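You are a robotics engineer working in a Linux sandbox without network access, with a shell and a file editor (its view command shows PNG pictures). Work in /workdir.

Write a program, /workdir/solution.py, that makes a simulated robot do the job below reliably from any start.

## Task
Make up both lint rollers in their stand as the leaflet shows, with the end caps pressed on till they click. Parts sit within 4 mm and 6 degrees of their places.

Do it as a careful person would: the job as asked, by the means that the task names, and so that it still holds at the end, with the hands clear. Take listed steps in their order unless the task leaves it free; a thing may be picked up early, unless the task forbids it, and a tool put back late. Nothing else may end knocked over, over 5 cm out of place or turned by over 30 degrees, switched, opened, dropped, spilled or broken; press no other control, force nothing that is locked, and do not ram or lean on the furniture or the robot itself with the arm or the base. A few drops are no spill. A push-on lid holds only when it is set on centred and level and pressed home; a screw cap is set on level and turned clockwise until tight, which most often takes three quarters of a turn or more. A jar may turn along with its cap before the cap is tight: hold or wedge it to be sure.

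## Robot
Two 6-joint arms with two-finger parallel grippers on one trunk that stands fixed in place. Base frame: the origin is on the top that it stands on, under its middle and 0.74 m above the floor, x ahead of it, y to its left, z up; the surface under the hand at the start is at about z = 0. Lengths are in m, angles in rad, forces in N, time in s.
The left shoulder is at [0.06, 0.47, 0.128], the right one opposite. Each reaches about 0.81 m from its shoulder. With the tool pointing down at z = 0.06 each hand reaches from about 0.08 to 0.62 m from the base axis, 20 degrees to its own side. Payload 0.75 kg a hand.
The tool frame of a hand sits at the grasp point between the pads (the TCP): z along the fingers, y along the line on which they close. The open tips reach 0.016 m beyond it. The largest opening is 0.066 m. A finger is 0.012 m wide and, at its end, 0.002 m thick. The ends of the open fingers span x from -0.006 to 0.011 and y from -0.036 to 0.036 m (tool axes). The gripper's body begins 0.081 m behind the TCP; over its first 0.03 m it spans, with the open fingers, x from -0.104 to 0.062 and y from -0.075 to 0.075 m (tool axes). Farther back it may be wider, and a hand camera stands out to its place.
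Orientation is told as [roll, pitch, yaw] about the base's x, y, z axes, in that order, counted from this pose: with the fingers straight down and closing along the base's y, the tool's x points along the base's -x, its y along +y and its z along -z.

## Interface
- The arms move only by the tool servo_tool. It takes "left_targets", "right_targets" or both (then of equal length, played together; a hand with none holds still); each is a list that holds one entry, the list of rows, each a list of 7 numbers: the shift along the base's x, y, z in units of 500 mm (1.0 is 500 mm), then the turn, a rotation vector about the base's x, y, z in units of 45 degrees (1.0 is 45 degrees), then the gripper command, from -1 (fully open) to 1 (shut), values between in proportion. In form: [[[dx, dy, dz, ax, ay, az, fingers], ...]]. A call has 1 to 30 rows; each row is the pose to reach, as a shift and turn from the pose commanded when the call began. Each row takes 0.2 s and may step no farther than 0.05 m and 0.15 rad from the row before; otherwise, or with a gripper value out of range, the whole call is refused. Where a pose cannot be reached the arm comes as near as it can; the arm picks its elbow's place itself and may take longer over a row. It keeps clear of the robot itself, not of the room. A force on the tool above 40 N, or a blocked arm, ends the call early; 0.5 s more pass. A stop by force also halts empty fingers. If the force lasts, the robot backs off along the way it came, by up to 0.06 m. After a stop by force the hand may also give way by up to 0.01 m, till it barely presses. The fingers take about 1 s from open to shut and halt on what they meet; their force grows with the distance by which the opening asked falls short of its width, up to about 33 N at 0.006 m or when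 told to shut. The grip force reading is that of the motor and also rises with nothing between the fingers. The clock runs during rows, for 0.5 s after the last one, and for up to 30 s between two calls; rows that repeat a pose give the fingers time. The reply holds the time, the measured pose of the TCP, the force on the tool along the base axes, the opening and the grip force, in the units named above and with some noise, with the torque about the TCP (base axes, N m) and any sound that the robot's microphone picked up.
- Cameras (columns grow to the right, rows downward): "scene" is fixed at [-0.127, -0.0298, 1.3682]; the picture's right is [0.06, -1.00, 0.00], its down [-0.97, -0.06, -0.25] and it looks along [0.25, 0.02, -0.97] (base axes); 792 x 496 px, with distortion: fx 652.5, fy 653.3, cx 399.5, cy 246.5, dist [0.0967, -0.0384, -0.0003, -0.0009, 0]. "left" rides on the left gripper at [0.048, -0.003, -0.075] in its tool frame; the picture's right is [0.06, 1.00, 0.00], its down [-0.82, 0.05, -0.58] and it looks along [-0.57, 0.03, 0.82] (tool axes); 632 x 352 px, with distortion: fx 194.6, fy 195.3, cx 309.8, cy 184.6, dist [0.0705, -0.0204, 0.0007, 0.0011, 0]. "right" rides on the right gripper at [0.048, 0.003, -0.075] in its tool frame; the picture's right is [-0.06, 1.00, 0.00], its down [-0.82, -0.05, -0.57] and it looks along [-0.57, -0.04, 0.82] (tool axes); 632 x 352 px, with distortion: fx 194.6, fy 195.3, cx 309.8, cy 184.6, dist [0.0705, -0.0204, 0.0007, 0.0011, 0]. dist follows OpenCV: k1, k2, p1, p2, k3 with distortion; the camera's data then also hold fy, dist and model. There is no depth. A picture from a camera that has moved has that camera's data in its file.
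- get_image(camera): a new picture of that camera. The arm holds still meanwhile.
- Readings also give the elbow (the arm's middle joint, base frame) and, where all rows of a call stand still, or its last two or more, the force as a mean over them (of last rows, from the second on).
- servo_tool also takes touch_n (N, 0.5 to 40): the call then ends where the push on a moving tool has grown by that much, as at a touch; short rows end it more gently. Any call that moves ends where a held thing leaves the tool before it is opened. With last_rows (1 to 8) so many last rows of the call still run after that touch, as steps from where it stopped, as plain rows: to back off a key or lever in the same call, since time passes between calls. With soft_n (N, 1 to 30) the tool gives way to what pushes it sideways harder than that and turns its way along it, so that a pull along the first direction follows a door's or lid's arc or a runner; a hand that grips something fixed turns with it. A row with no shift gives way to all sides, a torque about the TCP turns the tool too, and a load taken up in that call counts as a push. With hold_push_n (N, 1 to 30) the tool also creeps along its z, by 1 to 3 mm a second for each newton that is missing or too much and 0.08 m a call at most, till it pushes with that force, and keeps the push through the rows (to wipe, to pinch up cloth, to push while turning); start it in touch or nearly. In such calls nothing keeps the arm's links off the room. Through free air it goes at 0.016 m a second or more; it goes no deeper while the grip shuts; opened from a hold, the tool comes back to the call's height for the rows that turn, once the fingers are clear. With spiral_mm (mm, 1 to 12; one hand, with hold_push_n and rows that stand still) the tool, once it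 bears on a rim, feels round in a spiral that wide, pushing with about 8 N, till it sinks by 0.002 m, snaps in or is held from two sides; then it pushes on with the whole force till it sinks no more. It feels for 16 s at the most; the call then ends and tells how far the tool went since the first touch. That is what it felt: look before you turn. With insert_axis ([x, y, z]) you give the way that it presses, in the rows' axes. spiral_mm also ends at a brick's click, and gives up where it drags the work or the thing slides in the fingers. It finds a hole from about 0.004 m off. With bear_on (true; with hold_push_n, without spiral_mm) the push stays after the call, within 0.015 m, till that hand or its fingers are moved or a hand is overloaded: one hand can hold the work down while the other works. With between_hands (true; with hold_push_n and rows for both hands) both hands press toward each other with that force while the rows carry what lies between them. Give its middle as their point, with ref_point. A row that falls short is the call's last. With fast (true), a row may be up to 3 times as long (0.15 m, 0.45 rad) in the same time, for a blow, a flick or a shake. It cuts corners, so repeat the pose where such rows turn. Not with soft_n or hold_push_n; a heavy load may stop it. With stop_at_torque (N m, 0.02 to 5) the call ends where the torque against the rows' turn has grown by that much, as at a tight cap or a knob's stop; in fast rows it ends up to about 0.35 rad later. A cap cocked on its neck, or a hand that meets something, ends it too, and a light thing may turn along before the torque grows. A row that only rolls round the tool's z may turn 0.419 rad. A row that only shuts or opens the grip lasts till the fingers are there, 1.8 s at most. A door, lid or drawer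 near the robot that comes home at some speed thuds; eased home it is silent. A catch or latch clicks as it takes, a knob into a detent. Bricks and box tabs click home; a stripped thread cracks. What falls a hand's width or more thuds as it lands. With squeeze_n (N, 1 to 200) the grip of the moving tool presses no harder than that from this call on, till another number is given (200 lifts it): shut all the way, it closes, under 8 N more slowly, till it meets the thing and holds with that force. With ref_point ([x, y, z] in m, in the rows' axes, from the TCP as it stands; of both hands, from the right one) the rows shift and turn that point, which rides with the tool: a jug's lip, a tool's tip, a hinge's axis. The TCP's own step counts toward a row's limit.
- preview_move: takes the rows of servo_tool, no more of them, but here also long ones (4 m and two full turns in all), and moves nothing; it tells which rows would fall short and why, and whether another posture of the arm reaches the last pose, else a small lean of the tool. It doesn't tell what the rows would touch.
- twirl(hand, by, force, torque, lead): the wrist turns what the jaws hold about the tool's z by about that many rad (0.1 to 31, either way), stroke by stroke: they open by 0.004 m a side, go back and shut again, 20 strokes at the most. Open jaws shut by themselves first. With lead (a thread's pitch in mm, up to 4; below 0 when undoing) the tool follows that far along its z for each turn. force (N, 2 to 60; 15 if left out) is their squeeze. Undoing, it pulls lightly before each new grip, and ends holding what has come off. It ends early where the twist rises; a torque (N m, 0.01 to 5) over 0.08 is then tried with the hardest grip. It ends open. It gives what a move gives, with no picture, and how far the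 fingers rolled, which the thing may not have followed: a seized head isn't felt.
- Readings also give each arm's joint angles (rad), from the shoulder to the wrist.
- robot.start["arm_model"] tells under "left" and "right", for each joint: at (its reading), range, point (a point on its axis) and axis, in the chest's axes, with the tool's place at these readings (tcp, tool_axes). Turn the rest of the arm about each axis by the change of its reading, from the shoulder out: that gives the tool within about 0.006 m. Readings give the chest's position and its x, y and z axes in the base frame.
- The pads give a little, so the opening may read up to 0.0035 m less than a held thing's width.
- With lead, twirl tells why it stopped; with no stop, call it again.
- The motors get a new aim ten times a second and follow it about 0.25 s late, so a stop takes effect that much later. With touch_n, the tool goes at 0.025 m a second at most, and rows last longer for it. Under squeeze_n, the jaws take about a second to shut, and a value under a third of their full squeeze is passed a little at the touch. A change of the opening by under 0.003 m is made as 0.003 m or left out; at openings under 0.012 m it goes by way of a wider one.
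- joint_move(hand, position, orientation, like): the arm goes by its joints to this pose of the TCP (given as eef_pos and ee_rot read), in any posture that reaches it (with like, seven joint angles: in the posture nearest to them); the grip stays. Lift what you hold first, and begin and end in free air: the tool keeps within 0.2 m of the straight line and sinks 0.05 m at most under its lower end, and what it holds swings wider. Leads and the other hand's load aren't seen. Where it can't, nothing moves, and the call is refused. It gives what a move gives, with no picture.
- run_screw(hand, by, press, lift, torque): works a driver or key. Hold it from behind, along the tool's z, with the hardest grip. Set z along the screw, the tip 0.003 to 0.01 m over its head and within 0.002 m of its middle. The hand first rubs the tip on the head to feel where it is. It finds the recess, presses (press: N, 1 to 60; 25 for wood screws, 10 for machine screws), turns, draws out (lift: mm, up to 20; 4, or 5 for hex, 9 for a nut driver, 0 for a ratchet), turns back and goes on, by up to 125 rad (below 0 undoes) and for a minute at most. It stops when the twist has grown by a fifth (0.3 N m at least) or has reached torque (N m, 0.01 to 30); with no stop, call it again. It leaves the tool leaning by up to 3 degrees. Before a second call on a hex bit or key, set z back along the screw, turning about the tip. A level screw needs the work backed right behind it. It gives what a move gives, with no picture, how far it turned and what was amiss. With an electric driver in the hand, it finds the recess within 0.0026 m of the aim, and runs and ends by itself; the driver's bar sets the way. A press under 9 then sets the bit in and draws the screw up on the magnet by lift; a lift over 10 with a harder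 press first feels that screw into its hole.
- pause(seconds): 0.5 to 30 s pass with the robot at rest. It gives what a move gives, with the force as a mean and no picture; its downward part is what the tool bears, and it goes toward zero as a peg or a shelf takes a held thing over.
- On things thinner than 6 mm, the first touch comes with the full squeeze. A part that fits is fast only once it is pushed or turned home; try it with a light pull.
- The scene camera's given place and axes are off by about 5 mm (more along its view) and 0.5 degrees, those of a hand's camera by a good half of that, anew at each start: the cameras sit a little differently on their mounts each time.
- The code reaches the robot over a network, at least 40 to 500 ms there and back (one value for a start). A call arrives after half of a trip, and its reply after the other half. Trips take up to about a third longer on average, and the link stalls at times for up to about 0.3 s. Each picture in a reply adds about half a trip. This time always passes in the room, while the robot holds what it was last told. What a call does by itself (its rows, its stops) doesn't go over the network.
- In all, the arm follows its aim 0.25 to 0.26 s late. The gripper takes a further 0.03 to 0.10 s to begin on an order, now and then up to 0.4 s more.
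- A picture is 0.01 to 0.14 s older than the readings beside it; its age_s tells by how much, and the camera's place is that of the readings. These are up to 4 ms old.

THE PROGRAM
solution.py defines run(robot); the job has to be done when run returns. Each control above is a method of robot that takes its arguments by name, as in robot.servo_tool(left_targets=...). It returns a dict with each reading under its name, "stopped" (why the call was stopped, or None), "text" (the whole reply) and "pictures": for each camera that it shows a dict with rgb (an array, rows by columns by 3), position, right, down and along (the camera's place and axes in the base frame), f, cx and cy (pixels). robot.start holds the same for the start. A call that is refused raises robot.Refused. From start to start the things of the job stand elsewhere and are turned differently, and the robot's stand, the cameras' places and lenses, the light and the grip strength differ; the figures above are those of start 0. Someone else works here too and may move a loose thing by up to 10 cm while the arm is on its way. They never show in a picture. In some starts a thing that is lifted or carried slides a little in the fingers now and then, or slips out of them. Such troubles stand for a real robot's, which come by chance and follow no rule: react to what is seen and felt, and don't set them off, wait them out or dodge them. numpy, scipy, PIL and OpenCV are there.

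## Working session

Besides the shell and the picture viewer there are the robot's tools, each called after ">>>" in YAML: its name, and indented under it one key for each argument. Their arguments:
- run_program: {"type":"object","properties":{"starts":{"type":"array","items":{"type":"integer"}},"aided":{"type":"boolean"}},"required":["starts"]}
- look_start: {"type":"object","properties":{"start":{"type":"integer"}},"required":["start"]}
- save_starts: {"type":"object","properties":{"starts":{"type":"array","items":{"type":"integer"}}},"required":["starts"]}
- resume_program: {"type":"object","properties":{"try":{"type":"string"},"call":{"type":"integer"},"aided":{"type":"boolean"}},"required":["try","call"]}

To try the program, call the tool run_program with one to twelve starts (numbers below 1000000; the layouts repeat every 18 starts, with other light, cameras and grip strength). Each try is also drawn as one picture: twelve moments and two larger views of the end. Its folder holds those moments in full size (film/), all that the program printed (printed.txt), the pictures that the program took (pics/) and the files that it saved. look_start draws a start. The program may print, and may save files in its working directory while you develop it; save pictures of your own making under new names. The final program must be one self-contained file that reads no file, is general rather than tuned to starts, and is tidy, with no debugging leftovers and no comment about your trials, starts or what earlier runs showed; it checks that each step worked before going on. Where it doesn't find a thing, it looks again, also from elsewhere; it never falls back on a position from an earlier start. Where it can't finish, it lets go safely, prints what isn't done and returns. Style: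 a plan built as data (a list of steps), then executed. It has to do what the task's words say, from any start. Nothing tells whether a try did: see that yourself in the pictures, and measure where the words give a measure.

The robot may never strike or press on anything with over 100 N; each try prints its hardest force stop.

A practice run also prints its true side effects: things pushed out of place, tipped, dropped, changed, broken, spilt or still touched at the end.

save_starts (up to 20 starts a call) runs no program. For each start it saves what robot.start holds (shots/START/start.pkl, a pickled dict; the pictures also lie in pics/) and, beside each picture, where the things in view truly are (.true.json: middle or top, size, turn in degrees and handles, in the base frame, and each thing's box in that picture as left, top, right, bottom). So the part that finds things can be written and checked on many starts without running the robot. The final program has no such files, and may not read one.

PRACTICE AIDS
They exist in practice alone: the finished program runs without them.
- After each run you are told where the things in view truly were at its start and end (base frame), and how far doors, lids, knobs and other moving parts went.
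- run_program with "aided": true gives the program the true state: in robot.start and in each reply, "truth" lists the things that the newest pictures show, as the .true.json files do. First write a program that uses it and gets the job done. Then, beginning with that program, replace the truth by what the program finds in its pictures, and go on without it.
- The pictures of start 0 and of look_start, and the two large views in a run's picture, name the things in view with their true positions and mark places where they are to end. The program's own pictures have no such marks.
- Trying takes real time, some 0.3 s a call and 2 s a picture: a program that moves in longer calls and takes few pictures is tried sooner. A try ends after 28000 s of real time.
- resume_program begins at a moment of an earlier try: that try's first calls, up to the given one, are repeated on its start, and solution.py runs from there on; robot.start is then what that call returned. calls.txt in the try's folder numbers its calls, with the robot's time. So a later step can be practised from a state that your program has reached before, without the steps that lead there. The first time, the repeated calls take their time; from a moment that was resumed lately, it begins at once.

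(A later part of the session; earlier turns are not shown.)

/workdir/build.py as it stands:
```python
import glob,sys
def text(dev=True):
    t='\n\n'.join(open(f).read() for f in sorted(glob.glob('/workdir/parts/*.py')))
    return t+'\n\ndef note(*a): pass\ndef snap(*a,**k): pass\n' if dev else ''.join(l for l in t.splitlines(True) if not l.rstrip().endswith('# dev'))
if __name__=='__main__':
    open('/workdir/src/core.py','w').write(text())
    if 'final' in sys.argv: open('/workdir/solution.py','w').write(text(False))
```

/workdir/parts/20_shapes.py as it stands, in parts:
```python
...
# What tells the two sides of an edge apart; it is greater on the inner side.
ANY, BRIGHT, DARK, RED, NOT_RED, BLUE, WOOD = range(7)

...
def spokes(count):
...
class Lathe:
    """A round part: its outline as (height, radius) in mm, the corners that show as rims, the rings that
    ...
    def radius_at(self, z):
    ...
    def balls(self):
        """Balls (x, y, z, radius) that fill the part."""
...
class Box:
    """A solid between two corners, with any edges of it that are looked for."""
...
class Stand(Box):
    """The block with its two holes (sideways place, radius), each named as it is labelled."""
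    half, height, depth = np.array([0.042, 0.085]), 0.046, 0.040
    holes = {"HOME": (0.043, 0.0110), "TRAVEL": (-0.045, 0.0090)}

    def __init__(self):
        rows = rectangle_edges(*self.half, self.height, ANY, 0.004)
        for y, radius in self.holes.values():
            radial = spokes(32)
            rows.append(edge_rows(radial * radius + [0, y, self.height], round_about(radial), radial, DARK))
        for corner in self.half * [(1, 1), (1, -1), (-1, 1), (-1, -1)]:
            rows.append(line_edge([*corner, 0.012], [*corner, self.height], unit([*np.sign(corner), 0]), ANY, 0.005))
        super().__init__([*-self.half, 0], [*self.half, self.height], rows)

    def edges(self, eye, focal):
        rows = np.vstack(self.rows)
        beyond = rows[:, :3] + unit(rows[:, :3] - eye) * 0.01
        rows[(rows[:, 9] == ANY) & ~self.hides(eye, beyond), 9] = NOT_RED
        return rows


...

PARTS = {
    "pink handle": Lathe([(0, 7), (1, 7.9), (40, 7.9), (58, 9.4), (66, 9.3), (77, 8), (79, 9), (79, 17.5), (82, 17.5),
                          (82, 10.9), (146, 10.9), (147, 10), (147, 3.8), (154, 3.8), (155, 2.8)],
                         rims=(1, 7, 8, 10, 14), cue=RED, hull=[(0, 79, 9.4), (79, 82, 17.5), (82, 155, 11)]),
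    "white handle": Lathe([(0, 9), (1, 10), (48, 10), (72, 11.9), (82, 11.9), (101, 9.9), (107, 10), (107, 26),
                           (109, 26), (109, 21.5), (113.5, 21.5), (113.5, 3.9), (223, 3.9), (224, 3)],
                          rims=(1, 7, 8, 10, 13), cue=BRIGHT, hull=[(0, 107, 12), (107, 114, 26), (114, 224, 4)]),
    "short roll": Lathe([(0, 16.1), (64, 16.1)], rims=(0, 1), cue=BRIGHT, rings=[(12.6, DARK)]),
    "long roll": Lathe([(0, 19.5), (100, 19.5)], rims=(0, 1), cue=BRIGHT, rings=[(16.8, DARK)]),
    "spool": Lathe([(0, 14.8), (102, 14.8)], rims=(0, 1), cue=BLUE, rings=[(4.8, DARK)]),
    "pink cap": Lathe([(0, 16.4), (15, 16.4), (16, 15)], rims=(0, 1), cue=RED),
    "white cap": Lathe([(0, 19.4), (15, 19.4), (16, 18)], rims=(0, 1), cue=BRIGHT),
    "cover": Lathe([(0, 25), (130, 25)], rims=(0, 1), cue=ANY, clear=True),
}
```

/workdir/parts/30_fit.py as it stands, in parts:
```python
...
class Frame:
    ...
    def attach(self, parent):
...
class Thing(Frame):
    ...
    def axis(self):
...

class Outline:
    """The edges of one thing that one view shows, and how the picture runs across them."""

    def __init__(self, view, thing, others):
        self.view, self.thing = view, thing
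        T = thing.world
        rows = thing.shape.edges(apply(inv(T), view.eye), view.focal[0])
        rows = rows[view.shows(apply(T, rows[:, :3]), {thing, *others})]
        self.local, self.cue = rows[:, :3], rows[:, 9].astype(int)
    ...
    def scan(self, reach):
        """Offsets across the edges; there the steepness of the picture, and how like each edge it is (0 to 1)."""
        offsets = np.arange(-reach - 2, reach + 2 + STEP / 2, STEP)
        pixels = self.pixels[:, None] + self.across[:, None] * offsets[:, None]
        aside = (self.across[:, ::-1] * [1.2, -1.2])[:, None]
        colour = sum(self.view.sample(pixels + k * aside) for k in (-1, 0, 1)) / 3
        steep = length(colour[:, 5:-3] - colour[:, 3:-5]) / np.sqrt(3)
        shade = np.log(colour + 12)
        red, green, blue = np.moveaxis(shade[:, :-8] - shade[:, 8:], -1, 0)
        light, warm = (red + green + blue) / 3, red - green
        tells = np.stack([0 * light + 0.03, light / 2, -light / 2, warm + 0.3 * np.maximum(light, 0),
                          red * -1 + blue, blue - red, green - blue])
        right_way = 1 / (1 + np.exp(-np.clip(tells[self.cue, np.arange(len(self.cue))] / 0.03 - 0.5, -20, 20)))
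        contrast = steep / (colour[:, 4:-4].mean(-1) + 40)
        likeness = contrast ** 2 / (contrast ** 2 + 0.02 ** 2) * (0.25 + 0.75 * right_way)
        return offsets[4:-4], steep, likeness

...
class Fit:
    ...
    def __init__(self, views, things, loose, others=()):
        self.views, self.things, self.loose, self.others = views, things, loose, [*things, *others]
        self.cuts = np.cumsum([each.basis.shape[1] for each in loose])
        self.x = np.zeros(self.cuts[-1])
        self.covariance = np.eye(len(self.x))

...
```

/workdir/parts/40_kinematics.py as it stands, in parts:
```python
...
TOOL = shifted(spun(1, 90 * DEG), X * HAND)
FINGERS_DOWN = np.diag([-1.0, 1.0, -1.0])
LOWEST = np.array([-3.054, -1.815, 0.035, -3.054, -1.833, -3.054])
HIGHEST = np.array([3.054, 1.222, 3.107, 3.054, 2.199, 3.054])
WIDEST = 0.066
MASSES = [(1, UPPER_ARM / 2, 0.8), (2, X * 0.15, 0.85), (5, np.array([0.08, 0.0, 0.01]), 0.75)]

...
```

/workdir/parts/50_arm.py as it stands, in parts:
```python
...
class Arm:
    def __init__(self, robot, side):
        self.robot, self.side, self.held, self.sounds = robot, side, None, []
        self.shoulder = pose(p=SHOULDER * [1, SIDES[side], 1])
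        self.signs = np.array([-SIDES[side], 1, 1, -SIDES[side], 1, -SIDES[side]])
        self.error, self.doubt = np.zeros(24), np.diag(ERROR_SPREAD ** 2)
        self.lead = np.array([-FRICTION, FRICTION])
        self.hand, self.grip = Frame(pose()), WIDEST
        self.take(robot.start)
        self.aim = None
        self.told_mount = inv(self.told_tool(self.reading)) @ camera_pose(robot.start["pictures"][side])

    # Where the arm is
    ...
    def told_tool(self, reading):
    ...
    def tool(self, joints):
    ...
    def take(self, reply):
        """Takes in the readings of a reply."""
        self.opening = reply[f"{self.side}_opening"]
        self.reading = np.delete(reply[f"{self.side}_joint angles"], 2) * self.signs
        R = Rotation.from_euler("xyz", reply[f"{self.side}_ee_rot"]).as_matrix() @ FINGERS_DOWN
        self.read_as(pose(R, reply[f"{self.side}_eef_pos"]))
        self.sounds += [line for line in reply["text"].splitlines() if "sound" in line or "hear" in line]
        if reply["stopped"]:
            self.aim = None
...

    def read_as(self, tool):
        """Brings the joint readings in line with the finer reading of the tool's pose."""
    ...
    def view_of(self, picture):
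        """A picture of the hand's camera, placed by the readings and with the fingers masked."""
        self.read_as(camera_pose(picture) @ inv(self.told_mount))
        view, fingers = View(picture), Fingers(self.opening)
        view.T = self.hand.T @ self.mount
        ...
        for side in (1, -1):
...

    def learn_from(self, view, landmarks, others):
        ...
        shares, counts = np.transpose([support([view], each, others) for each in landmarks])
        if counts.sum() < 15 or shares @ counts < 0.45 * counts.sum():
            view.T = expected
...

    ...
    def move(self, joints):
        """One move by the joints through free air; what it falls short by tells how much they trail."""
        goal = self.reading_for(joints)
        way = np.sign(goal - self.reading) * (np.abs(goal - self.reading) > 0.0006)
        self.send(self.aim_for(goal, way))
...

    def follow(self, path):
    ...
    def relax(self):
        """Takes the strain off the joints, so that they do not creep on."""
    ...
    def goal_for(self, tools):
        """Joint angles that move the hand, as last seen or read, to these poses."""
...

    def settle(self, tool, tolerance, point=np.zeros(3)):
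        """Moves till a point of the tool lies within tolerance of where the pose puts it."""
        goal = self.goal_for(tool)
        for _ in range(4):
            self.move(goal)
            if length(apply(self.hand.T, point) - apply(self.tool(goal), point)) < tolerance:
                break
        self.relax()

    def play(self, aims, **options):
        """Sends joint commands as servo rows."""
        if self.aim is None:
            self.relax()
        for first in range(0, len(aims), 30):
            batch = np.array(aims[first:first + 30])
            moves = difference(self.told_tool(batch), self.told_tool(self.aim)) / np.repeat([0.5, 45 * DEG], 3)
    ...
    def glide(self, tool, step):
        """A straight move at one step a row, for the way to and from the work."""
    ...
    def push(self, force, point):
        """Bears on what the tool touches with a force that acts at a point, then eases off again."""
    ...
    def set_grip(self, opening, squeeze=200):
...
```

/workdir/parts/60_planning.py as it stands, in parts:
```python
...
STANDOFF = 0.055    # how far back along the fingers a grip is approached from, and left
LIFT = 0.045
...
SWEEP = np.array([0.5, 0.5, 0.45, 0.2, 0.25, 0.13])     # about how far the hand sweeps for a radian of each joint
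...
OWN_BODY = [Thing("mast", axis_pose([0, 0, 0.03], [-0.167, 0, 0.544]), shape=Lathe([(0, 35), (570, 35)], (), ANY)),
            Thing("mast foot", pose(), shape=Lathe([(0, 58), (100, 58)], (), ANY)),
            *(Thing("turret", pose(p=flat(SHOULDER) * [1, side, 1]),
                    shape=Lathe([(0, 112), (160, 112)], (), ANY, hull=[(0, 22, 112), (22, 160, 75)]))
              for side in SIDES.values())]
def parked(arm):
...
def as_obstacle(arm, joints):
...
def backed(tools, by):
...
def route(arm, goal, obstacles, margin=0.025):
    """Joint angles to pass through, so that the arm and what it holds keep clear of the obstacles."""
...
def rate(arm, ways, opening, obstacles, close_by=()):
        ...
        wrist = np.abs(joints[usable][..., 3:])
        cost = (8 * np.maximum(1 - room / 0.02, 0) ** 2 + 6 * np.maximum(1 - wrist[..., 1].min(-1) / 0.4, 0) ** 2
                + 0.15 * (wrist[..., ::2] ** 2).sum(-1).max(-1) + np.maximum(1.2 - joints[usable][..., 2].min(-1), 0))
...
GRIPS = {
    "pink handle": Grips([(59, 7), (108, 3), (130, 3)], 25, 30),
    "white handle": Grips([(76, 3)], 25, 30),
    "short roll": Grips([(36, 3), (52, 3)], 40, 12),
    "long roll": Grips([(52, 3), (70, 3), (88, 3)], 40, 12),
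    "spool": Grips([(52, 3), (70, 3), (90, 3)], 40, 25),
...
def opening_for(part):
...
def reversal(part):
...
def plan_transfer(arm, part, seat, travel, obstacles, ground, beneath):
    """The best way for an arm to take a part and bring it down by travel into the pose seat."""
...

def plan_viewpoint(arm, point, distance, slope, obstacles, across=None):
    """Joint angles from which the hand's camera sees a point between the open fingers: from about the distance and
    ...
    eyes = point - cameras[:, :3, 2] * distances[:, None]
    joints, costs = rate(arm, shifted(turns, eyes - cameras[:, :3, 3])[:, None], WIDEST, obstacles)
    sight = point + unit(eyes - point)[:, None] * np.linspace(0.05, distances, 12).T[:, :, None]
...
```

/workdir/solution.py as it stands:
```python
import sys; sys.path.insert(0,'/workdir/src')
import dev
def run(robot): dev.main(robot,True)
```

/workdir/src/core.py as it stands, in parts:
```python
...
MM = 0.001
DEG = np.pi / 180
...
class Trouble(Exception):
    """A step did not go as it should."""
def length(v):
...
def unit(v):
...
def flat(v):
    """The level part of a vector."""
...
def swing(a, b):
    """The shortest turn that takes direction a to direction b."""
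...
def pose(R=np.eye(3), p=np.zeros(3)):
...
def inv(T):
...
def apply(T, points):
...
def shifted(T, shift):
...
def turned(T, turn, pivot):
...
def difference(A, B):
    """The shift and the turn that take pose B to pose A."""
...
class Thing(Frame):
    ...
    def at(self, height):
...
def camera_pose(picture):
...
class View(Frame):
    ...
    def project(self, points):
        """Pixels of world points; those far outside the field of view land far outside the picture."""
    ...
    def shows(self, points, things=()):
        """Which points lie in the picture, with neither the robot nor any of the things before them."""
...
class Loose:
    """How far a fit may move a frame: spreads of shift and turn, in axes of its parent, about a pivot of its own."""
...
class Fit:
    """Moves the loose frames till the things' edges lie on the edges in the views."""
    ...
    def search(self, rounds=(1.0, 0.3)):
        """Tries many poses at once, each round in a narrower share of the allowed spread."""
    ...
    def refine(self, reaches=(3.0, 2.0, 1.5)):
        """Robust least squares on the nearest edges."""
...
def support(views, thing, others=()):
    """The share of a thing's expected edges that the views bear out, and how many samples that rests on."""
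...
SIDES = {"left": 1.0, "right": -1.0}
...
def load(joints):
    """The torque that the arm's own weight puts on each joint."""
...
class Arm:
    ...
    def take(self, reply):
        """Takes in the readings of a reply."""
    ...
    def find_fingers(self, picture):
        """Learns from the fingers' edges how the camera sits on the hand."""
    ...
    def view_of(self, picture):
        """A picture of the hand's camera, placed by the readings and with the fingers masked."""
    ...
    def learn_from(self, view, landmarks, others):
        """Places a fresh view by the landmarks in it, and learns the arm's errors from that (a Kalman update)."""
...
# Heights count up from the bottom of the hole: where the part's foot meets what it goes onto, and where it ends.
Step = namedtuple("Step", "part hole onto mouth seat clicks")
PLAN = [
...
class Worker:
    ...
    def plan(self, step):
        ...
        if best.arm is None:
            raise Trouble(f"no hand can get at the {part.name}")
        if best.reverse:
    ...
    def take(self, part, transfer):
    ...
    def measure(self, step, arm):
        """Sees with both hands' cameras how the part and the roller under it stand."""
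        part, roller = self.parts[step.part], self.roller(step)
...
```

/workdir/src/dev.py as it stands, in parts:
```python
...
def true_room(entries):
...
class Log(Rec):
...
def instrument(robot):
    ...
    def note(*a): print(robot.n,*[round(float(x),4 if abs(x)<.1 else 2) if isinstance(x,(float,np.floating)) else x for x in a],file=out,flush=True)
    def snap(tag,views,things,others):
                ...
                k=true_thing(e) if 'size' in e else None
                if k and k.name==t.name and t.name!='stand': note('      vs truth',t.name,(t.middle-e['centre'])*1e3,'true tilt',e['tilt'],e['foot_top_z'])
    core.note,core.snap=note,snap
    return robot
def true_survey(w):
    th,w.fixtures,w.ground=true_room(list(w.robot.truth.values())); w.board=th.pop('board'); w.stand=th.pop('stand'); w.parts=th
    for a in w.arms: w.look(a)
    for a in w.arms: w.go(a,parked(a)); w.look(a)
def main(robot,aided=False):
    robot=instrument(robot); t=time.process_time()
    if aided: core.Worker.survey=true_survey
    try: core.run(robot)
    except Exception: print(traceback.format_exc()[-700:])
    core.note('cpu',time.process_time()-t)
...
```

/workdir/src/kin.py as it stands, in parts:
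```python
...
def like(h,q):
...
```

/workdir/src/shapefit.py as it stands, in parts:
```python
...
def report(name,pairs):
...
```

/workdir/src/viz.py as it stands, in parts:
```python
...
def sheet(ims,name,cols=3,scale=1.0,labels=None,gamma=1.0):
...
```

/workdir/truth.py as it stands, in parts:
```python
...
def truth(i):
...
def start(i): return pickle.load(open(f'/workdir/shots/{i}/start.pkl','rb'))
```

```bash
cd /workdir && python3 - <<'EOF'
p='/workdir/parts/20_shapes.py'; s=open(p).read()
a=s.index('    "pink handle": Lathe'); b=s.index('    "short roll": Lathe')
s=s[:a]+'''    "pink handle": Lathe([(0, 7), (1, 7.9), (38, 7.9), (56, 9.4), (64, 9.3), (75, 8), (77, 8), (77, 17.5), (80, 17.5),
                          (80, 10.9), (144, 10.9), (145, 10), (145, 3.8), (154, 3.8), (155, 2.8)],
                         rims=(1, 7, 8, 10, 14), cue=RED, hull=[(0, 77, 9.4), (77, 80, 17.5), (80, 155, 11)]),
    "white handle": Lathe([(0, 9), (1, 10), (48, 10), (72, 11.9), (82, 11.9), (101, 9.9), (107, 10), (107, 26),
                           (109, 26), (109, 21.5), (113.5, 21.5), (113.5, 3.9), (223, 3.9), (224, 3)],
                          rims=(1, 7, 8, 10, 13), cue=BRIGHT, hull=[(0, 107, 12), (107, 114, 26), (114, 224, 4)]),
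'''+s[b:]
open(p,'w').write(s)
EOF
cat > t15.py <<'EOF'
# collect registered views + truth from a run, for refining the shapes
import sys,os,pickle; sys.path.insert(0,'/workdir/src')
from dev import *; import harness
def collect(run,upto=1e9):
    L=[e for e in harness.load(run) if e[0]!='note']
    class R: start=L[0][2]
    arms={s:Arm(R,s) for s in SIDES}; tr={}; out=[]
    for s,a in arms.items(): a.find_fingers(R.start['pictures'][s])
    for i,(n,k,r) in enumerate(L[:int(min(upto,len(L)))]):
        for e in r.get('truth') or []: tr[e['name']]=e
        if 'left_opening' in r:
            for a in arms.values(): a.take({**r,'stopped':None})
        for s,p in r['pictures'].items():
            if s=='scene': continue
            th={t.name:t for t in map(true_thing,[e for e in tr.values() if 'size' in e]) if t}
            a=arms[s]; v=a.view_of(p); v.robot_balls=arms['left' if s=='right' else 'right'].balls(); v.raw=p['rgb']
            if a.learn_from(v,[th['board'],th['stand']],list(th.values())): out.append((i,v,th,[t.name for t in map(true_thing,[e for e in r['truth'] if 'size' in e]) if t]))
    return out
def crops(D,name,z,half=.022,n=12,px=300):
    ims=[]
    for i,v,th,seen in D:
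        t=th[name]; P=t.at(z)
        if name in seen and v.shows(P[None],[x for x in th.values() if x is not t])[0]:
            d=unit(P-v.eye); up=unit(t.axis-d*(d@t.axis)); rt=np.cross(d,up); g=np.linspace(-half,half,px)
            W=P+g[None,:,None]*rt-g[:,None,None]*up; c=length(P-v.eye)/max(1e-3,abs(up@t.axis))**2
            ims.append((c,i,cv2.remap(v.raw,*v.project(W).astype(np.float32).transpose(2,0,1),cv2.INTER_CUBIC)))
    ims.sort(key=lambda x:x[0]); out=[]
    for x in ims:
        if all(abs(x[1]-y[1])>12 for y in out): out.append(x)
    return [x[2] for x in out[:n]]
if __name__=='__main__':
    D=collect('008_start0')
    viz.sheet(sum([crops(D,n,z,n=k) for n,z,k in (('pink handle',.148,4),('pink handle',.005,2),('white handle',.215,6),('white handle',.11,4),('white handle',.005,2),('pink cap',.008,3),('white cap',.008,3),('spool',.095,3),('spool',.005,3))],[]),'a',6,gamma=.75)
EOF
python3 t15.py
```

```text
(no output)
```

View /workdir/pics/a.png

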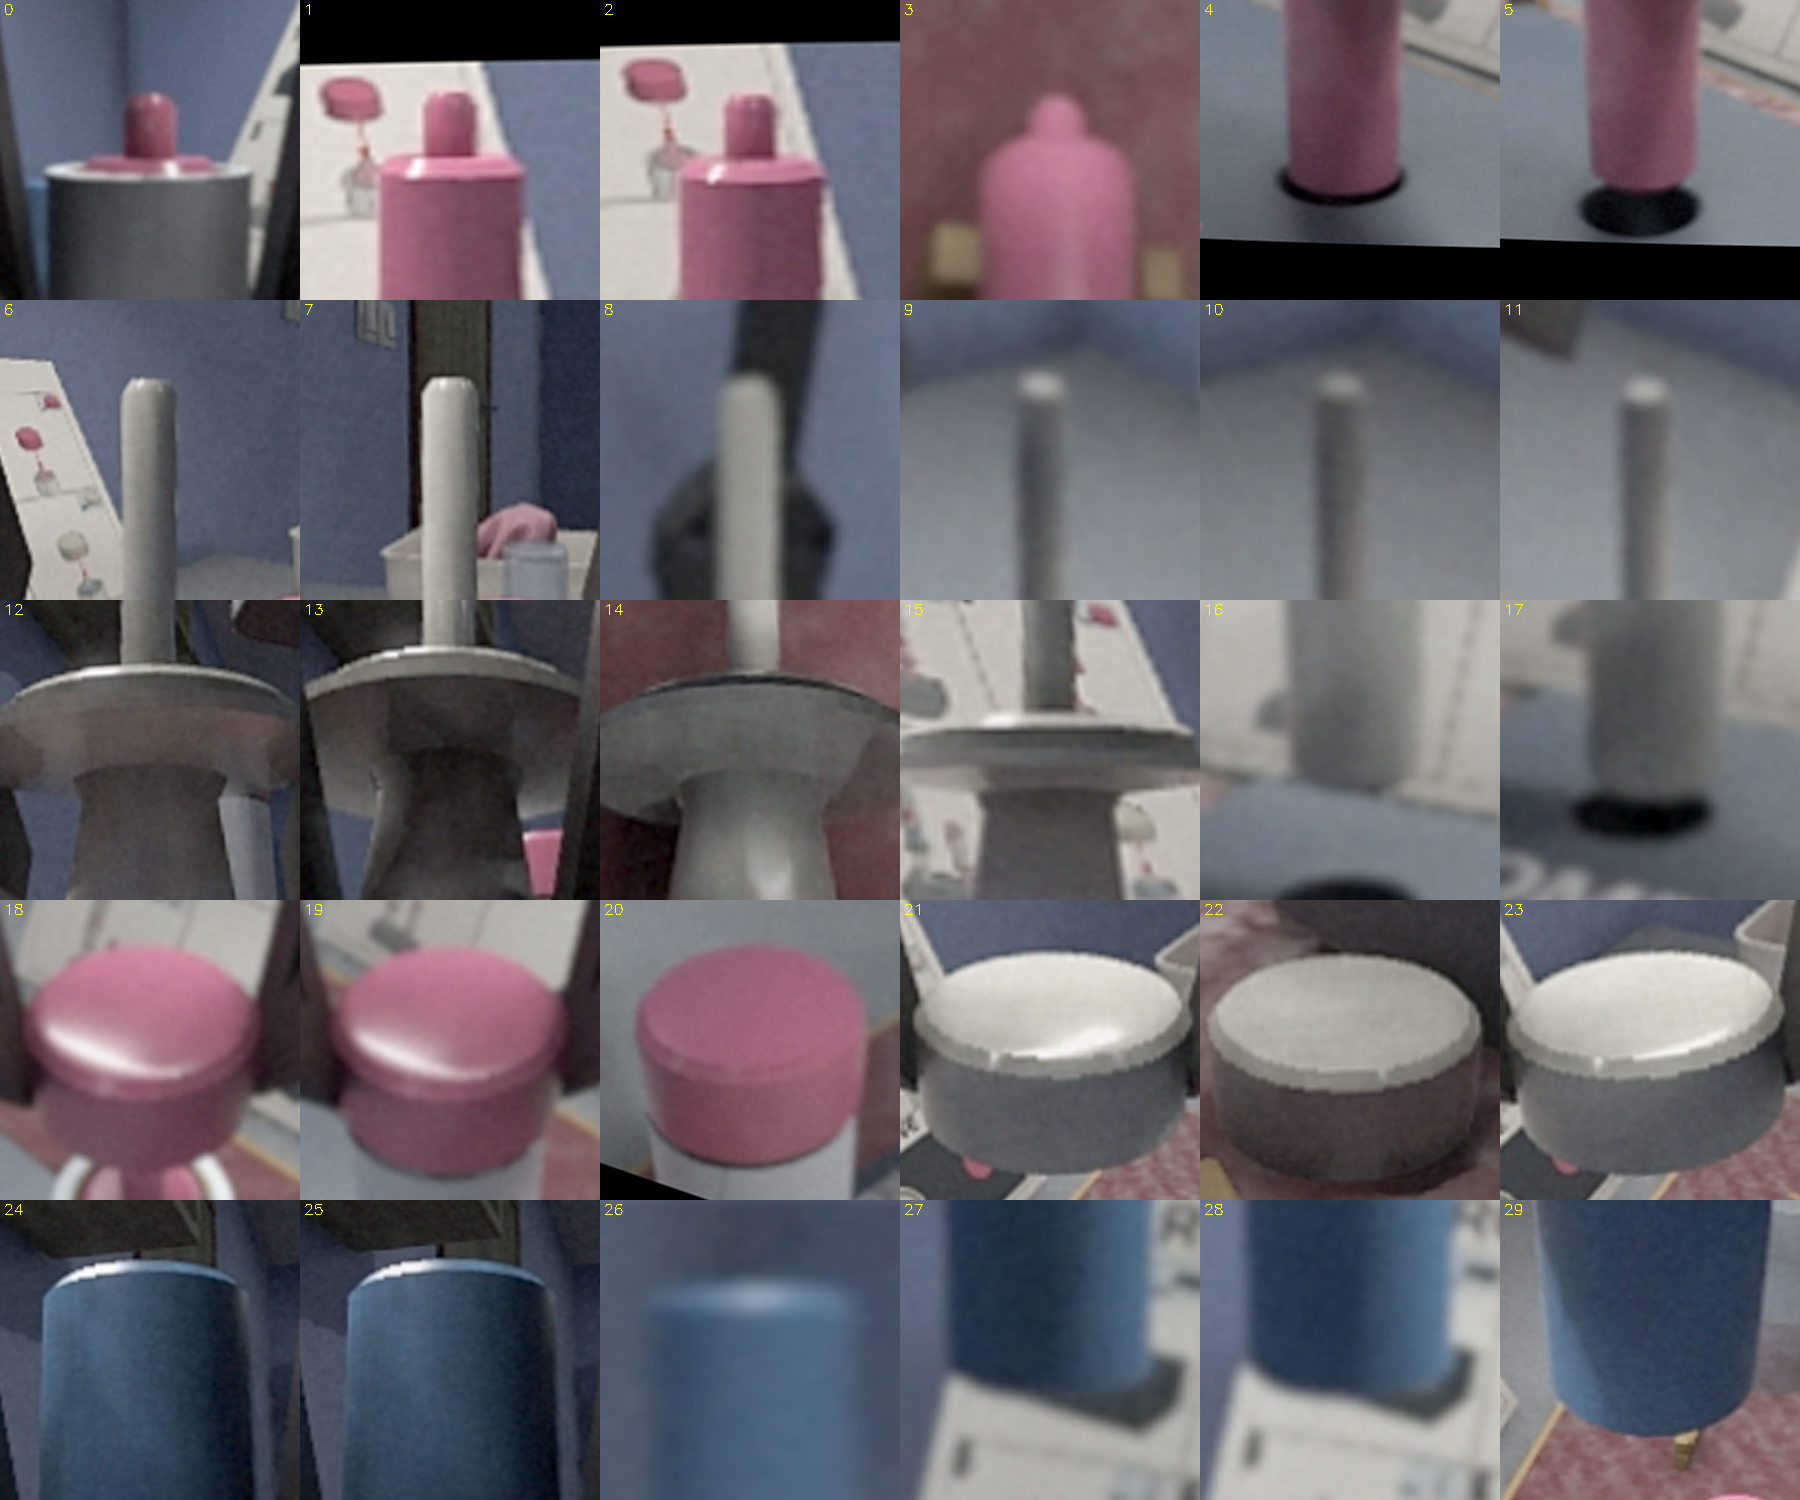

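```bash
cd /workdir && python3 - <<'EOF'
p='/workdir/parts/20_shapes.py'; s=open(p).read()
a=s.index('PARTS = {')
s=s[:a]+'''PARTS = {
    "pink handle": Lathe([(0, 7), (1, 7.9), (38, 7.9), (56, 9.4), (64, 9.3), (75, 8), (77, 8), (77, 17.5), (80, 17.5),
                          (80, 10.7), (144, 10.7), (146, 8.7), (146, 3.9), (153.8, 3.9), (155, 2.7)],
                         rims=(1, 7, 8, 10, 14), cue=RED, hull=[(0, 77, 9.4), (77, 80, 17.5), (80, 155, 11)]),
    "white handle": Lathe([(0, 9), (1, 10), (48, 10), (72, 11.9), (82, 11.9), (103, 9.9), (107, 13), (107, 26),
                           (109.5, 26), (109.5, 21.5), (113, 21.5), (113, 3.9), (222.8, 3.9), (224, 2.7)],
                          rims=(1, 7, 8, 10, 13), cue=BRIGHT, hull=[(0, 107, 12), (107, 114, 26), (114, 224, 4)]),
    "short roll": Lathe([(0, 16.1), (64, 16.1)], rims=(0, 1), cue=BRIGHT, rings=[(12.6, DARK)]),
    "long roll": Lathe([(0, 19.5), (100, 19.5)], rims=(0, 1), cue=BRIGHT, rings=[(16.8, DARK)]),
    "spool": Lathe([(0, 13.5), (1.3, 14.8), (100.7, 14.8), (102, 13.5)], rims=(1, 2), cue=BLUE, rings=[(4.8, DARK)]),
    "pink cap": Lathe([(0, 16.4), (14.7, 16.4), (16, 15.1)], rims=(0, 1, 2), cue=RED),
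    "white cap": Lathe([(0, 19.4), (14.7, 19.4), (16, 18.1)], rims=(0, 1, 2), cue=BRIGHT),
    "cover": Lathe([(0, 25), (130, 25)], rims=(0, 1), cue=ANY, clear=True),
}
'''
s=s.replace("0.046, 0.040","0.046, 0.038")
open(p,'w').write(s)
p='/workdir/parts/50_arm.py'; s=open(p).read()
s=s.replace('''        self.told_mount = inv(self.told_tool(self.reading)) @ camera_pose(robot.start["pictures"][side])
''','''        tool, camera = self.told_tool(self.reading), camera_pose(robot.start["pictures"][side])
        self.told_mount = pose((inv(tool) @ camera)[:3, :3], HAND_CAMERA * [1, SIDES[side], 1])
        self.told_offset = difference(camera, tool @ self.told_mount)[:3]
''')
s=s.replace("self.read_as(camera_pose(picture) @ inv(self.told_mount))","self.read_as(shifted(camera_pose(picture), -self.told_offset) @ inv(self.told_mount))")
s=s.replace('if "sound" in line or "hear" in line]','if line.startswith("heard")]')
open(p,'w').write(s)
p='/workdir/parts/40_kinematics.py'; s=open(p).read()
s=s.replace("FINGERS_DOWN =","HAND_CAMERA = np.array([0.0475, -0.0028, -0.0753])\nFINGERS_DOWN =")
open(p,'w').write(s)
EOF
python3 build.py; cat > t16.py <<'EOF'
from t15 import *
np.set_printoptions(precision=2)
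D=sum([collect(r) for r in sys.argv[1:]],[])
for n in PARTS:
    P=[]; last=None
    for i,v,th,seen in D:
        t=th[n]
        if n not in seen or length(t.middle-v.eye)>.25: continue
        if any(length(v.eye-a.eye)<.01 and length(t.middle-b.middle)<.01 for a,b,_ in P): continue
        Fit([v],[t],[Loose(t,.001,1*DEG,Z*t.shape.height/2)],th.values()).search().refine()
        s,c=support([v],t,list(th.values()))
        if s>(.3 if n=='cover' else .5) and c>40: P.append((v,t,list(th.values())))
    if P: print(len(P),end=' '); report(n,P)
EOF
python3 t16.py 008_start0 004_start0 004_start18
```

```text
26 pink handle
  rim z=1.0 r=7.9 dz,dr [-0.38 -0.61] [ 0.22  0.28] 70
  rim z=77.0 r=17.5 dz,dr [-0.15 -0.13] [ 0.06  0.07] 509
  rim z=80.0 r=17.5 dz,dr [ 0.09  0.11] [ 0.06  0.06] 532
  rim z=144.0 r=10.7 dz,dr [-0.02  0.01] [ 0.08  0.07] 279
  rim z=155.0 r=2.7 dz,dr [ 0.44 -0.28] [ 0.13  0.31] 78
  flank 6:7.90 15:7.70 24:7.86 34:7.86
  flank 42:7.89 52:9.00
  flank 60:9.44
  flank 70:8.33
  flank 76:8.01
  flank 78:17.60
  flank 86:10.71 96:10.86 106:10.86 118:10.89 128:10.76 139:10.67
  flank 145:9.83
  flank 150:3.91
13 white handle
  rim z=1.0 r=10.0 dz,dr [-0.08 -0.46] [ 0.79  0.79] 7
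  rim z=107.0 r=26.0 dz,dr [ 0.05  0.05] [ 0.06  0.1 ] 334
  rim z=109.5 r=26.0 dz,dr [-0.22  0.08] [ 0.07  0.09] 305
  rim z=113.0 r=21.5 dz,dr [ 0.22 -0.23] [ 0.16  0.21] 274
  rim z=224.0 r=2.7 dz,dr [ 0.43 -0.3 ] [ 0.56  0.81] 38
  flank 9:10.05 18:10.06 31:10.09 42:10.09
  flank 52:10.21 59:10.96 68:11.96
  flank 77:12.14
  flank 87:11.55 98:10.22
  flank 105:11.47
  flank 108:26.18
  flank 111:21.86
  flank 119:3.84 130:3.94 141:3.97 151:3.99 162:3.98 174:3.95 184:3.93 195:3.95 206:3.92 217:3.99
21 short roll
  rim z=0.0 r=16.1 dz,dr [-0.09  0.02] [ 0.15  0.1 ] 328
  rim z=64.0 r=16.1 dz,dr [ 0.04  0.1 ] [ 0.03  0.05] 790
  rim z=64.0 r=12.6 dz,dr [ 0.12 -0.08] [ 0.11  0.07] 292
  flank 5:16.15 16:16.15 27:16.26 38:16.24 48:16.21 59:16.10
10 long roll
  rim z=0.0 r=19.5 dz,dr [-0.01  0.01] [ 0.16  0.11] 187
  rim z=100.0 r=19.5 dz,dr [ 0.12 -0.06] [ 0.06  0.07] 325
  rim z=100.0 r=16.8 dz,dr [ 0.18  0.17] [ 0.12  0.07] 103
  flank 5:19.55 16:19.46 28:19.42 38:19.37 50:19.45 62:19.51 72:19.49 84:19.50 95:19.48
8 spool
  rim z=1.3 r=14.8 dz,dr [ 0.   -0.01] [ 0.2   0.15] 116
  rim z=100.7 r=14.8 dz,dr [-0.03  0.11] [ 0.07  0.09] 195
  rim z=102.0 r=4.8 dz,dr [ 0.68 -0.42] [ 0.31  0.17] 31
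  flank 7:14.81 18:14.81 29:14.83 39:14.90 51:15.23 62:15.19 75:14.88 85:14.84 95:14.91
24 pink cap
  rim z=0.0 r=16.4 dz,dr [ 0.13  0.  ] [ 0.2   0.11] 369
  rim z=14.7 r=16.4 dz,dr [-0.29 -0.2 ] [ 0.07  0.04] 695
  rim z=16.0 r=15.1 dz,dr [ 0.33 -0.32] [ 0.06  0.05] 788
  flank 3:16.53 11:16.28
11 white cap
  rim z=0.0 r=19.4 dz,dr [-0.   -0.19] [ 0.31  0.25] 131
  rim z=14.7 r=19.4 dz,dr [-0.26 -0.15] [ 0.08  0.06] 304
  rim z=16.0 r=18.1 dz,dr [ 0.24 -0.34] [ 0.06  0.06] 420
  flank 3:19.70 12:19.25
13 cover
  rim z=0.0 r=25.0 dz,dr [ 0.09 -0.02] [ 0.1   0.07] 493
  rim z=130.0 r=25.0 dz,dr [-0.07 -0.16] [ 0.09  0.08] 443
  flank 6:24.88 18:24.97 29:25.08 41:25.11 53:25.16 65:24.92 76:24.71 89:24.99 100:25.02 112:24.98 123:24.99
```

```bash
cd /workdir
python3 - <<'EOF'
p='/workdir/parts/20_shapes.py'; s=open(p).read()
s=s.replace("(38, 7.9), (56, 9.4), (64, 9.3), (75, 8)","(42, 7.9), (56, 9.4), (63, 9.4), (73, 8)").replace("(80, 10.7), (144, 10.7)","(80, 10.8), (144, 10.8)")
s=s.replace("(48, 10), (72, 11.9), (82, 11.9), (103, 9.9)","(49, 10), (70, 12.1), (82, 12.1), (102, 9.9)")
s=s.replace("[(0, 13.5), (1.3, 14.8), (100.7, 14.8), (102, 13.5)]","[(0, 13.5), (1.3, 14.9), (100.7, 14.9), (102, 13.5)]").replace("(4.8, DARK)","(4.5, DARK)")
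s=s.replace("(14.7, 16.4), (16, 15.1)","(14.4, 16.4), (16, 14.8)").replace("(14.7, 19.4), (16, 18.1)","(14.4, 19.4), (16, 17.8)")
s=s.replace("cue=BRIGHT","cue=PALE").replace("ANY, BRIGHT, DARK, RED, NOT_RED, BLUE, WOOD = range(7)","ANY, PALE, BRIGHT, DARK, RED, NOT_RED, BLUE, WOOD = range(8)")
open(p,'w').write(s)
p='/workdir/parts/30_fit.py'; s=open(p).read()
a=s.index("        shade = np.log(colour + 12)"); b=s.index("        contrast = steep")
s=s[:a]+'''        right_way = cue_fits(colour[:, :-8], colour[:, 8:])[self.cue, np.arange(len(self.cue))]
'''+s[b:]
s=s.replace('''class Outline:''','''def cue_fits(inner, outer):
    """For each cue, how well the colours on the two sides of an edge go with it (0 to 1)."""
    red, green, blue = np.moveaxis(np.log((inner + 12) / (outer + 12)), -1, 0)
    light = (red + green + blue) / 6
    tells = np.stack([0 * light + 0.04, np.maximum(light, 0.04), light, -light,
                      red - green + 0.6 * np.maximum(light, 0), blue - red, blue - red, green - blue])
    return 1 / (1 + np.exp(np.clip(0.5 - tells / 0.03, -20, 20)))


class Outline:''')
s+='''

def best_fit(views, thing, others, shift, turn, pivot, scales=(1,)):
    """Fits a thing with its spreads scaled in several ways and keeps the best; gives the support for that."""
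    start, results = thing.T, []
    for scale in scales:
        thing.T = start
        Fit(views, [thing], [Loose(thing, np.multiply(shift, scale), np.multiply(turn, scale), pivot)],
            others).search().refine()
        results.append((support(views, thing, others), thing.T))
    found, thing.T = max(results, key=lambda result: result[0][0])
    return found
'''
open(p,'w').write(s)
p='/workdir/parts/50_arm.py'; s=open(p).read()
a=s.index("    def settle("); b=s.index("    def play(")
s=s[:a]+'''    def settle(self, tool, tolerance, point=np.zeros(3)):
        """Moves till a point of the tool lies within tolerance of where the pose puts it; height counts half."""
        def miss():
            return length((apply(self.hand.T, point) - apply(self.tool(goal), point)) * [1, 1, 0.5])

        goal = self.goal_for(tool)
        for tries_left in range(5, -1, -1):
            self.move(goal)
            if miss() < tolerance or not tries_left:
                self.relax()
                if miss() < 1.3 * tolerance:
                    break

'''+s[b:]
s=s.replace("np.abs(goal - self.reading) > 0.0006)","np.abs(goal - self.reading) * SWEEP > 0.35 * MM)")
open(p,'w').write(s)
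p='/workdir/parts/60_planning.py'; s=open(p).read()
l=[x for x in s.splitlines(True) if x.startswith('SWEEP')][0]; s=s.replace(l,'')
s=s.replace("wrist[..., 1].min(-1) / 0.4, 0)","wrist[..., 1].min(-1) / 0.6, 0)")
open(p,'w').write(s)
p='/workdir/parts/40_kinematics.py'; s=open(p).read()
s=s.replace("WIDEST = 0.066\n","WIDEST = 0.066\n"+l)
open(p,'w').write(s)
EOF
cat > parts/75_bench.py <<'EOF'
# ---------------------------------------------------------------------------------------------
# The bench: what is known to stand where, and looking for it
# ---------------------------------------------------------------------------------------------

TABLE = Thing("table", pose(), shape=Box([-2, -2, -1], [2, 2, 0]))
# The arms stay over the robot's own footprint sideways, and below its head.
LIMITS = [Thing("limit", pose(), shape=Box(low, high)) for low, high in (
    ([-2, 0.58, -1], [2, 2, 2]), ([-2, -2, -1], [2, -0.58, 2]), ([-2, -2, 0.62], [2, 2, 2]))]
UNSEEN = Thing("unseen", pose(), shape=Box([0.05, -0.55, -1], [2, 0.55, 0.15]))
LOOKOUTS = [(-0.13, 0.30), (0.14, 0.33), (-0.13, 0.06)]


class Bench:
    def __init__(self, robot):
        self.robot = robot
        self.arms = [Arm(robot, side) for side in SIDES]
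        for arm in self.arms:
            arm.find_fingers(robot.start["pictures"][arm.side])
        self.parts, self.fixtures, self.board, self.stand = {}, [], None, None

    def other(self, arm):
        return self.arms[arm is self.arms[0]]

    @property
    def things(self):
        return [self.board, self.stand, *self.parts.values()]

    @property
    def ground(self):
        return [TABLE, self.board]

    def obstacles(self, *but):
        everything = (*OWN_BODY, *LIMITS, *self.fixtures, TABLE, *self.things)
        return [thing for thing in everything if thing and thing not in but]

    def go(self, arm, joints, *also):
        other = self.other(arm)
        if np.abs(joints - arm.joints).max() > 0.03:
            arm.follow(route(arm, joints, [*self.obstacles(arm.held), as_obstacle(other, other.joints), *also]))

    def park(self, arm, *also):
        self.go(arm, parked(arm), *also)

    def look(self, arm):
        view = arm.view_of(self.robot.get_image(camera=arm.side)["pictures"][arm.side])
        view.robot_balls = self.other(arm).balls()
        was = view.T  # dev
        if not arm.learn_from(view, [self.board, self.stand], self.things):
            arm.learn_from(view, [self.board], self.things)
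        note("look", arm.side, difference(view.T, was) * 1e3)  # dev
        return view

    def look_down(self, arm, point):
        other = self.other(arm)
        obstacles = [*self.obstacles(), as_obstacle(other, other.joints)]
        self.go(arm, plan_viewpoint(arm, point, 0.36, 55, obstacles, keep_out=[UNSEEN]), UNSEEN)
        return self.look(arm)

    def tour(self):
        views = []
        for arm in self.arms:
            self.park(self.other(arm), UNSEEN)
            for x, y in LOOKOUTS:
                views.append(self.look_down(arm, apply(self.board.T, [x, y * SIDES[arm.side], 0])))
            self.robot.get_image(camera="scene")
        return views
EOF
python3 - <<'EOF'
p='/workdir/parts/60_planning.py'; s=open(p).read()
s=s.replace("obstacles, across=None):","obstacles, across=None, keep_out=()):").replace("[:, None], WIDEST, obstacles)","[:, None], WIDEST, [*obstacles, *keep_out])")
open(p,'w').write(s)
p='/workdir/parts/50_arm.py'; s=open(p).read()
s=s.replace("if counts.sum() < 15 or shares @ counts < 0.45 * counts.sum():","if counts.sum() < 15 or shares @ counts < 0.45 * counts.sum() or (shares[counts > 30] < 0.35).any():")
open(p,'w').write(s)
EOF
cat > parts/80_work.py <<'EOF'
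# ---------------------------------------------------------------------------------------------
# The work
# ---------------------------------------------------------------------------------------------

# Heights count up from the bottom of the hole: where the part's foot meets what it goes onto, and where it ends.
Step = namedtuple("Step", "part hole onto mouth seat clicks")
PLAN = [
    Step("pink handle", "TRAVEL", None, Stand.depth, 0.0, False),
    Step("short roll", "TRAVEL", "pink handle", 0.146, 0.080, False),
    Step("pink cap", "TRAVEL", "pink handle", 0.155, 0.146, True),
    Step("white handle", "HOME", None, Stand.depth, 0.0, False),
    Step("spool", "HOME", "white handle", 0.224, 0.113, False),
    Step("long roll", "HOME", "spool", 0.215, 0.113, False),
    Step("white cap", "HOME", "white handle", 0.224, 0.215, True),
    Step("cover", "HOME", "white cap", 0.231, 0.109, False),
]
HANDLES = {step.hole: step.part for step in PLAN if step.onto is None}


class Fitting:
    """One go at a step of the plan."""

    def __init__(self, bench, step):
        self.bench, self.step, self.part = bench, step, bench.parts[step.part]
        self.roller = [bench.parts[done.part] for done in PLAN[:PLAN.index(step)] if done.hole == step.hole]
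        self.transfer = self.plan()
        self.arm, self.watcher = self.transfer.arm, bench.other(self.transfer.arm)

    @property
    def hole(self):
        return self.bench.stand.world @ pose(p=[0, Stand.holes[self.step.hole][0], Stand.height - Stand.depth])

    @property
    def guide(self):
        """The frame along whose z the part has to slide on."""
        if not self.roller:
            return self.hole
        handle, onto = self.roller[0].world, self.bench.parts[self.step.onto]
        return handle @ pose(p=flat(apply(inv(handle), onto.at(onto.shape.height))))

    @property
    def foot(self):
        return apply(inv(self.guide), self.part.at(0))

    def plan(self):
        bench, step, part = self.bench, self.step, self.part
        beneath, seat = [bench.stand, *self.roller], self.hole @ pose(p=Z * step.seat)
        obstacles = bench.obstacles(part, *beneath, *bench.ground)
        best = min((plan_transfer(arm, part, seat, step.mouth - step.seat,
                                  [*obstacles, as_obstacle(other, parked(other))], bench.ground, beneath)
                    for arm, other in (bench.arms, bench.arms[::-1])), key=lambda transfer: transfer.cost)
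        if best.arm is None:
            raise Trouble(f"no hand can get at the {part.name}")
        if best.reverse:
            part.T = part.T @ reversal(part)
        note("plan", part.name, best.arm.side, best.cost, "slope", np.arcsin(-best.take[2, 2]) / DEG, "h", best.take[2, 3] * 1e3, best.take_joints[3], best.give_joints[0])  # dev
        return best

    def sight(self, scales):
        """Looks where the resting part is now."""
        part, view = self.part, self.bench.look(self.arm)
        was = part.middle  # dev
        turn = np.array([0.6, 0.6, 3 * length(flat(part.axis))]) * DEG
        share, count = best_fit([view], part, self.bench.things, np.array([2, 2, 0.4]) * MM, turn,
                                Z * part.shape.height / 2, scales)
        note("sight", part.name, (part.middle - was) * 1e3, part.axis, share, count)  # dev
        snap("sight " + part.name, [view], [part], self.bench.things)  # dev
        if share < (0.25 if part.shape.clear else 0.38):
            raise Trouble(f"the {part.name} is not where it was")

    def take(self):
        bench, arm, part, transfer = self.bench, self.arm, self.part, self.transfer
        bench.park(self.watcher)
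        arm.set_grip(opening_for(part))
        bench.go(arm, transfer.take_joints[0])
        self.sight((1, 3))
        arm.glide(backed(part.world @ transfer.take, 6 * MM), 6 * MM)
        self.sight((1,))
        arm.settle(part.world @ transfer.take, 1.2 * MM)
        note("at grip", difference(arm.hand.T, part.world @ transfer.take) * 1e3)  # dev
        arm.set_grip(0, GRIPS[part.name].squeeze)
        if abs(2 * part.shape.radius_at(min(transfer.take[2, 3], part.shape.height - 2 * MM)) - 2 * MM - arm.opening) > 3.5 * MM:
            raise Trouble(f"the fingers missed the {part.name}")
        part.attach(arm.hand)
        arm.held = part
        arm.glide(shifted(arm.hand.T, Z * LIFT), 6 * MM)

    def measure(self, scales=(1,)):
        """Sees with both hands' cameras how the part and the roller under it stand."""
        bench, part, roller = self.bench, self.part, self.roller
        views = [bench.look(self.watcher), bench.look(self.arm)]
        was = part.T  # dev
        pivot = Z * apply(inv(part.world), self.arm.hand.T[:3, 3])[2] if self.arm.held else Z * part.shape.height / 2
        shift, turn = (([2, 0.7, 2], [1.2, 3.5, 1.2]) if self.arm.held else ([1, 1, 2], [1, 1, 0])) * np.array([[MM], [DEG]])
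        best_fit(views, part, bench.things, shift, turn, pivot, scales)
        loose = [Loose(bench.stand, [0.5 * MM, 0.5 * MM, 0], [0, 0, 0.3 * DEG])]
        loose += [Loose(handle, 0.4 * MM, [1.3 * DEG, 1.3 * DEG, 0], Z * 0.02) for handle in roller[:1]]
        Fit(views, [bench.stand, *roller], loose, bench.things).search()
        loose = [Loose(each.frame, 1, 1, each.pivot).like(each) for each in loose]
        loose += [Loose(each, 0.4 * MM, [0.3 * DEG, 0.3 * DEG, 0], Z * each.shape.height / 2) for each in roller[1:]]
        loose += [Loose(part, shift, turn, pivot), *(Loose(view, 0.4 * MM, 0.08 * DEG) for view in views)]
        Fit(views, [part, *roller, bench.stand, bench.board], loose, bench.things).refine()
        note("measure", part.name, "foot", self.foot * 1e3, "tilt", swing(self.guide[:3, 2], part.axis)[:2] / DEG, "change", difference(part.T, was) * 1e3, [np.round(support([v], t, bench.things), 2).tolist() for t in (part, *roller[:1]) for v in views], "handle", *[x for t in roller[:1] for x in (apply(inv(self.hole), t.at(0)) * 1e3, t.axis[:2] / DEG)])  # dev
        snap("measure " + part.name, views[::-1], [part, *roller, bench.stand], bench.things)  # dev

    def tool_for(self, guide, height):
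        """The pose of the tool that has the part on the z axis of guide, with its foot at a height."""
        foot = self.part.at(0)
        upright = turned(self.arm.hand.T, swing(self.part.axis, guide[:3, 2]), foot)
        return shifted(upright, apply(guide, Z * height) - foot)

    def bring(self):
        bench, arm = self.bench, self.arm
        bench.go(arm, self.transfer.give_joints[0])
        mouth = apply(self.guide, Z * (self.step.mouth + 0.005))
        obstacles = [*bench.obstacles(), as_obstacle(arm, self.transfer.give_joints)]
        self.watcher.set_grip(WIDEST)
        bench.go(self.watcher, plan_viewpoint(self.watcher, mouth, 0.17, 15 if self.roller else 40, obstacles,
                                              arm.hand.T[:3, 2]))
        self.measure((1, 2, 4))

    def start_on(self):
        """Lines the part up just over the mouth and lowers it a little; where it catches, lifts it and aims anew."""
        arm, mouth = self.arm, self.step.mouth
        for aside in (0 * X, 0 * X, *spokes(5)[[0, 2, 4, 1, 3]] * 1.2 * MM):
            for _ in range(3):
                arm.settle(shifted(self.tool_for(self.guide, mouth + 3 * MM), aside), 0.7 * MM, self.part.T[:3, 3])
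                self.measure()
                if length(flat(self.part.at(0) - aside - apply(self.guide, Z * mouth))) < 1.1 * MM:
                    break
            arm.glide(shifted(self.tool_for(self.guide, mouth - 7 * MM), aside), 1.5 * MM)
            self.measure()
            if self.foot[2] < mouth - 3.3 * MM and length(flat(self.foot)) < 4 * MM:
                return
            note("CAUGHT")  # dev
            arm.glide(shifted(arm.hand.T, Z * (mouth + 4 * MM - self.foot[2])), 3 * MM)
        raise Trouble(f"the {self.part.name} does not start on")

    def slide_home(self):
        seat = self.step.seat
        for _ in range(9):
            height = max(self.foot[2] - 0.03, seat - 2 * MM)
            self.arm.glide(self.tool_for(self.hole, height), 3 * MM)
            note("slide", self.foot * 1e3, height)  # dev
            if self.foot[2] > height + 4 * MM or height < seat:
                self.measure((1, 2))
                if self.foot[2] < seat + 2 * MM:
                    return
        raise Trouble(f"the {self.part.name} does not slide home")

    def press_home(self):
        self.arm.sounds.clear()
        for force in (10, 17, 24, 30):
            self.arm.push(-Z * force, self.part.middle)
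            self.measure()
            if any("snap" in sound or "click" in sound for sound in self.arm.sounds):
                return
        raise Trouble(f"the {self.part.name} does not click")

    def let_go(self):
        arm, part = self.arm, self.part
        arm.set_grip(opening_for(part))
        arm.held = None
        part.attach(self.roller[0] if self.roller else self.bench.stand)
        arm.glide(backed(arm.hand.T, STANDOFF), 8 * MM)
        self.measure((1, 2))
        if length(self.foot - Z * self.step.seat) > 3.5 * MM:
            raise Trouble(f"the {part.name} does not sit in its place")

    def carry_out(self):
        for action in (self.take, self.bring, self.start_on, self.press_home if self.step.clicks else self.slide_home,
                       self.let_go):
            action()


def run(robot):
    bench = Bench(robot)
    bench.survey()
    for step in PLAN:
        Fitting(bench, step).carry_out()
    for arm in bench.arms:
        bench.park(arm)
EOF
python3 - <<'EOF'
p='/workdir/parts/80_work.py'; s=open(p).read()
s=s.replace("loose = [Loose(each.frame, 1, 1, each.pivot).like(each) for each in loose]\n        ","")
open(p,'w').write(s)
p='/workdir/parts/30_fit.py'; s=open(p).read()
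s=s.replace('''        self.cuts = np.cumsum''','''        for each in loose:
            each.start = each.frame.T
        self.cuts = np.cumsum''')
open(p,'w').write(s)
p='/workdir/parts/50_arm.py'; s=open(p).read()
s=s.replace('''        if self.aim is None:
            self.relax()
        self.grip = min(opening, WIDEST)
        self.play([self.aim] * 2, squeeze_n=squeeze)''','''        if opening != self.grip:
            if self.aim is None:
                self.relax()
            self.grip = opening
            self.play([self.aim] * 2, squeeze_n=squeeze)''')
open(p,'w').write(s)
p='/workdir/src/dev.py'; s=open(p).read()
a=s.index("def true_survey"); b=s.index("def main")
s=s[:a]+'''def true_survey(w):
    th,fx,_=true_room(list(w.robot.truth.values())); w.fixtures=[f for f in fx if f.name!='ceiling']; w.board=th.pop('board'); w.stand=th.pop('stand'); w.parts=th
    for a in w.arms: w.park(a,UNSEEN)
    w.robot.get_image(camera='scene')
    for a in w.arms: w.look(a)
    w.tour()
    th,fx,_=true_room(list(w.robot.truth.values())); w.parts={n:th[n] for n in PARTS}
'''+s[b:]
s=s.replace("    except Exception: print(traceback.format_exc()[-700:])","""    except Trouble as e:
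        print('TROUBLE',e); core.note('TROUBLE',e)
        for c in ('scene','left','right'): robot.get_image(camera=c)
    except Exception: print(traceback.format_exc()[-700:])""")
s=s.replace("if k and k.name==t.name and t.name!='stand'","if k and k.name==t.name")
open(p,'w').write(s)
EOF
python3 build.py
```

```text
(no output)
```

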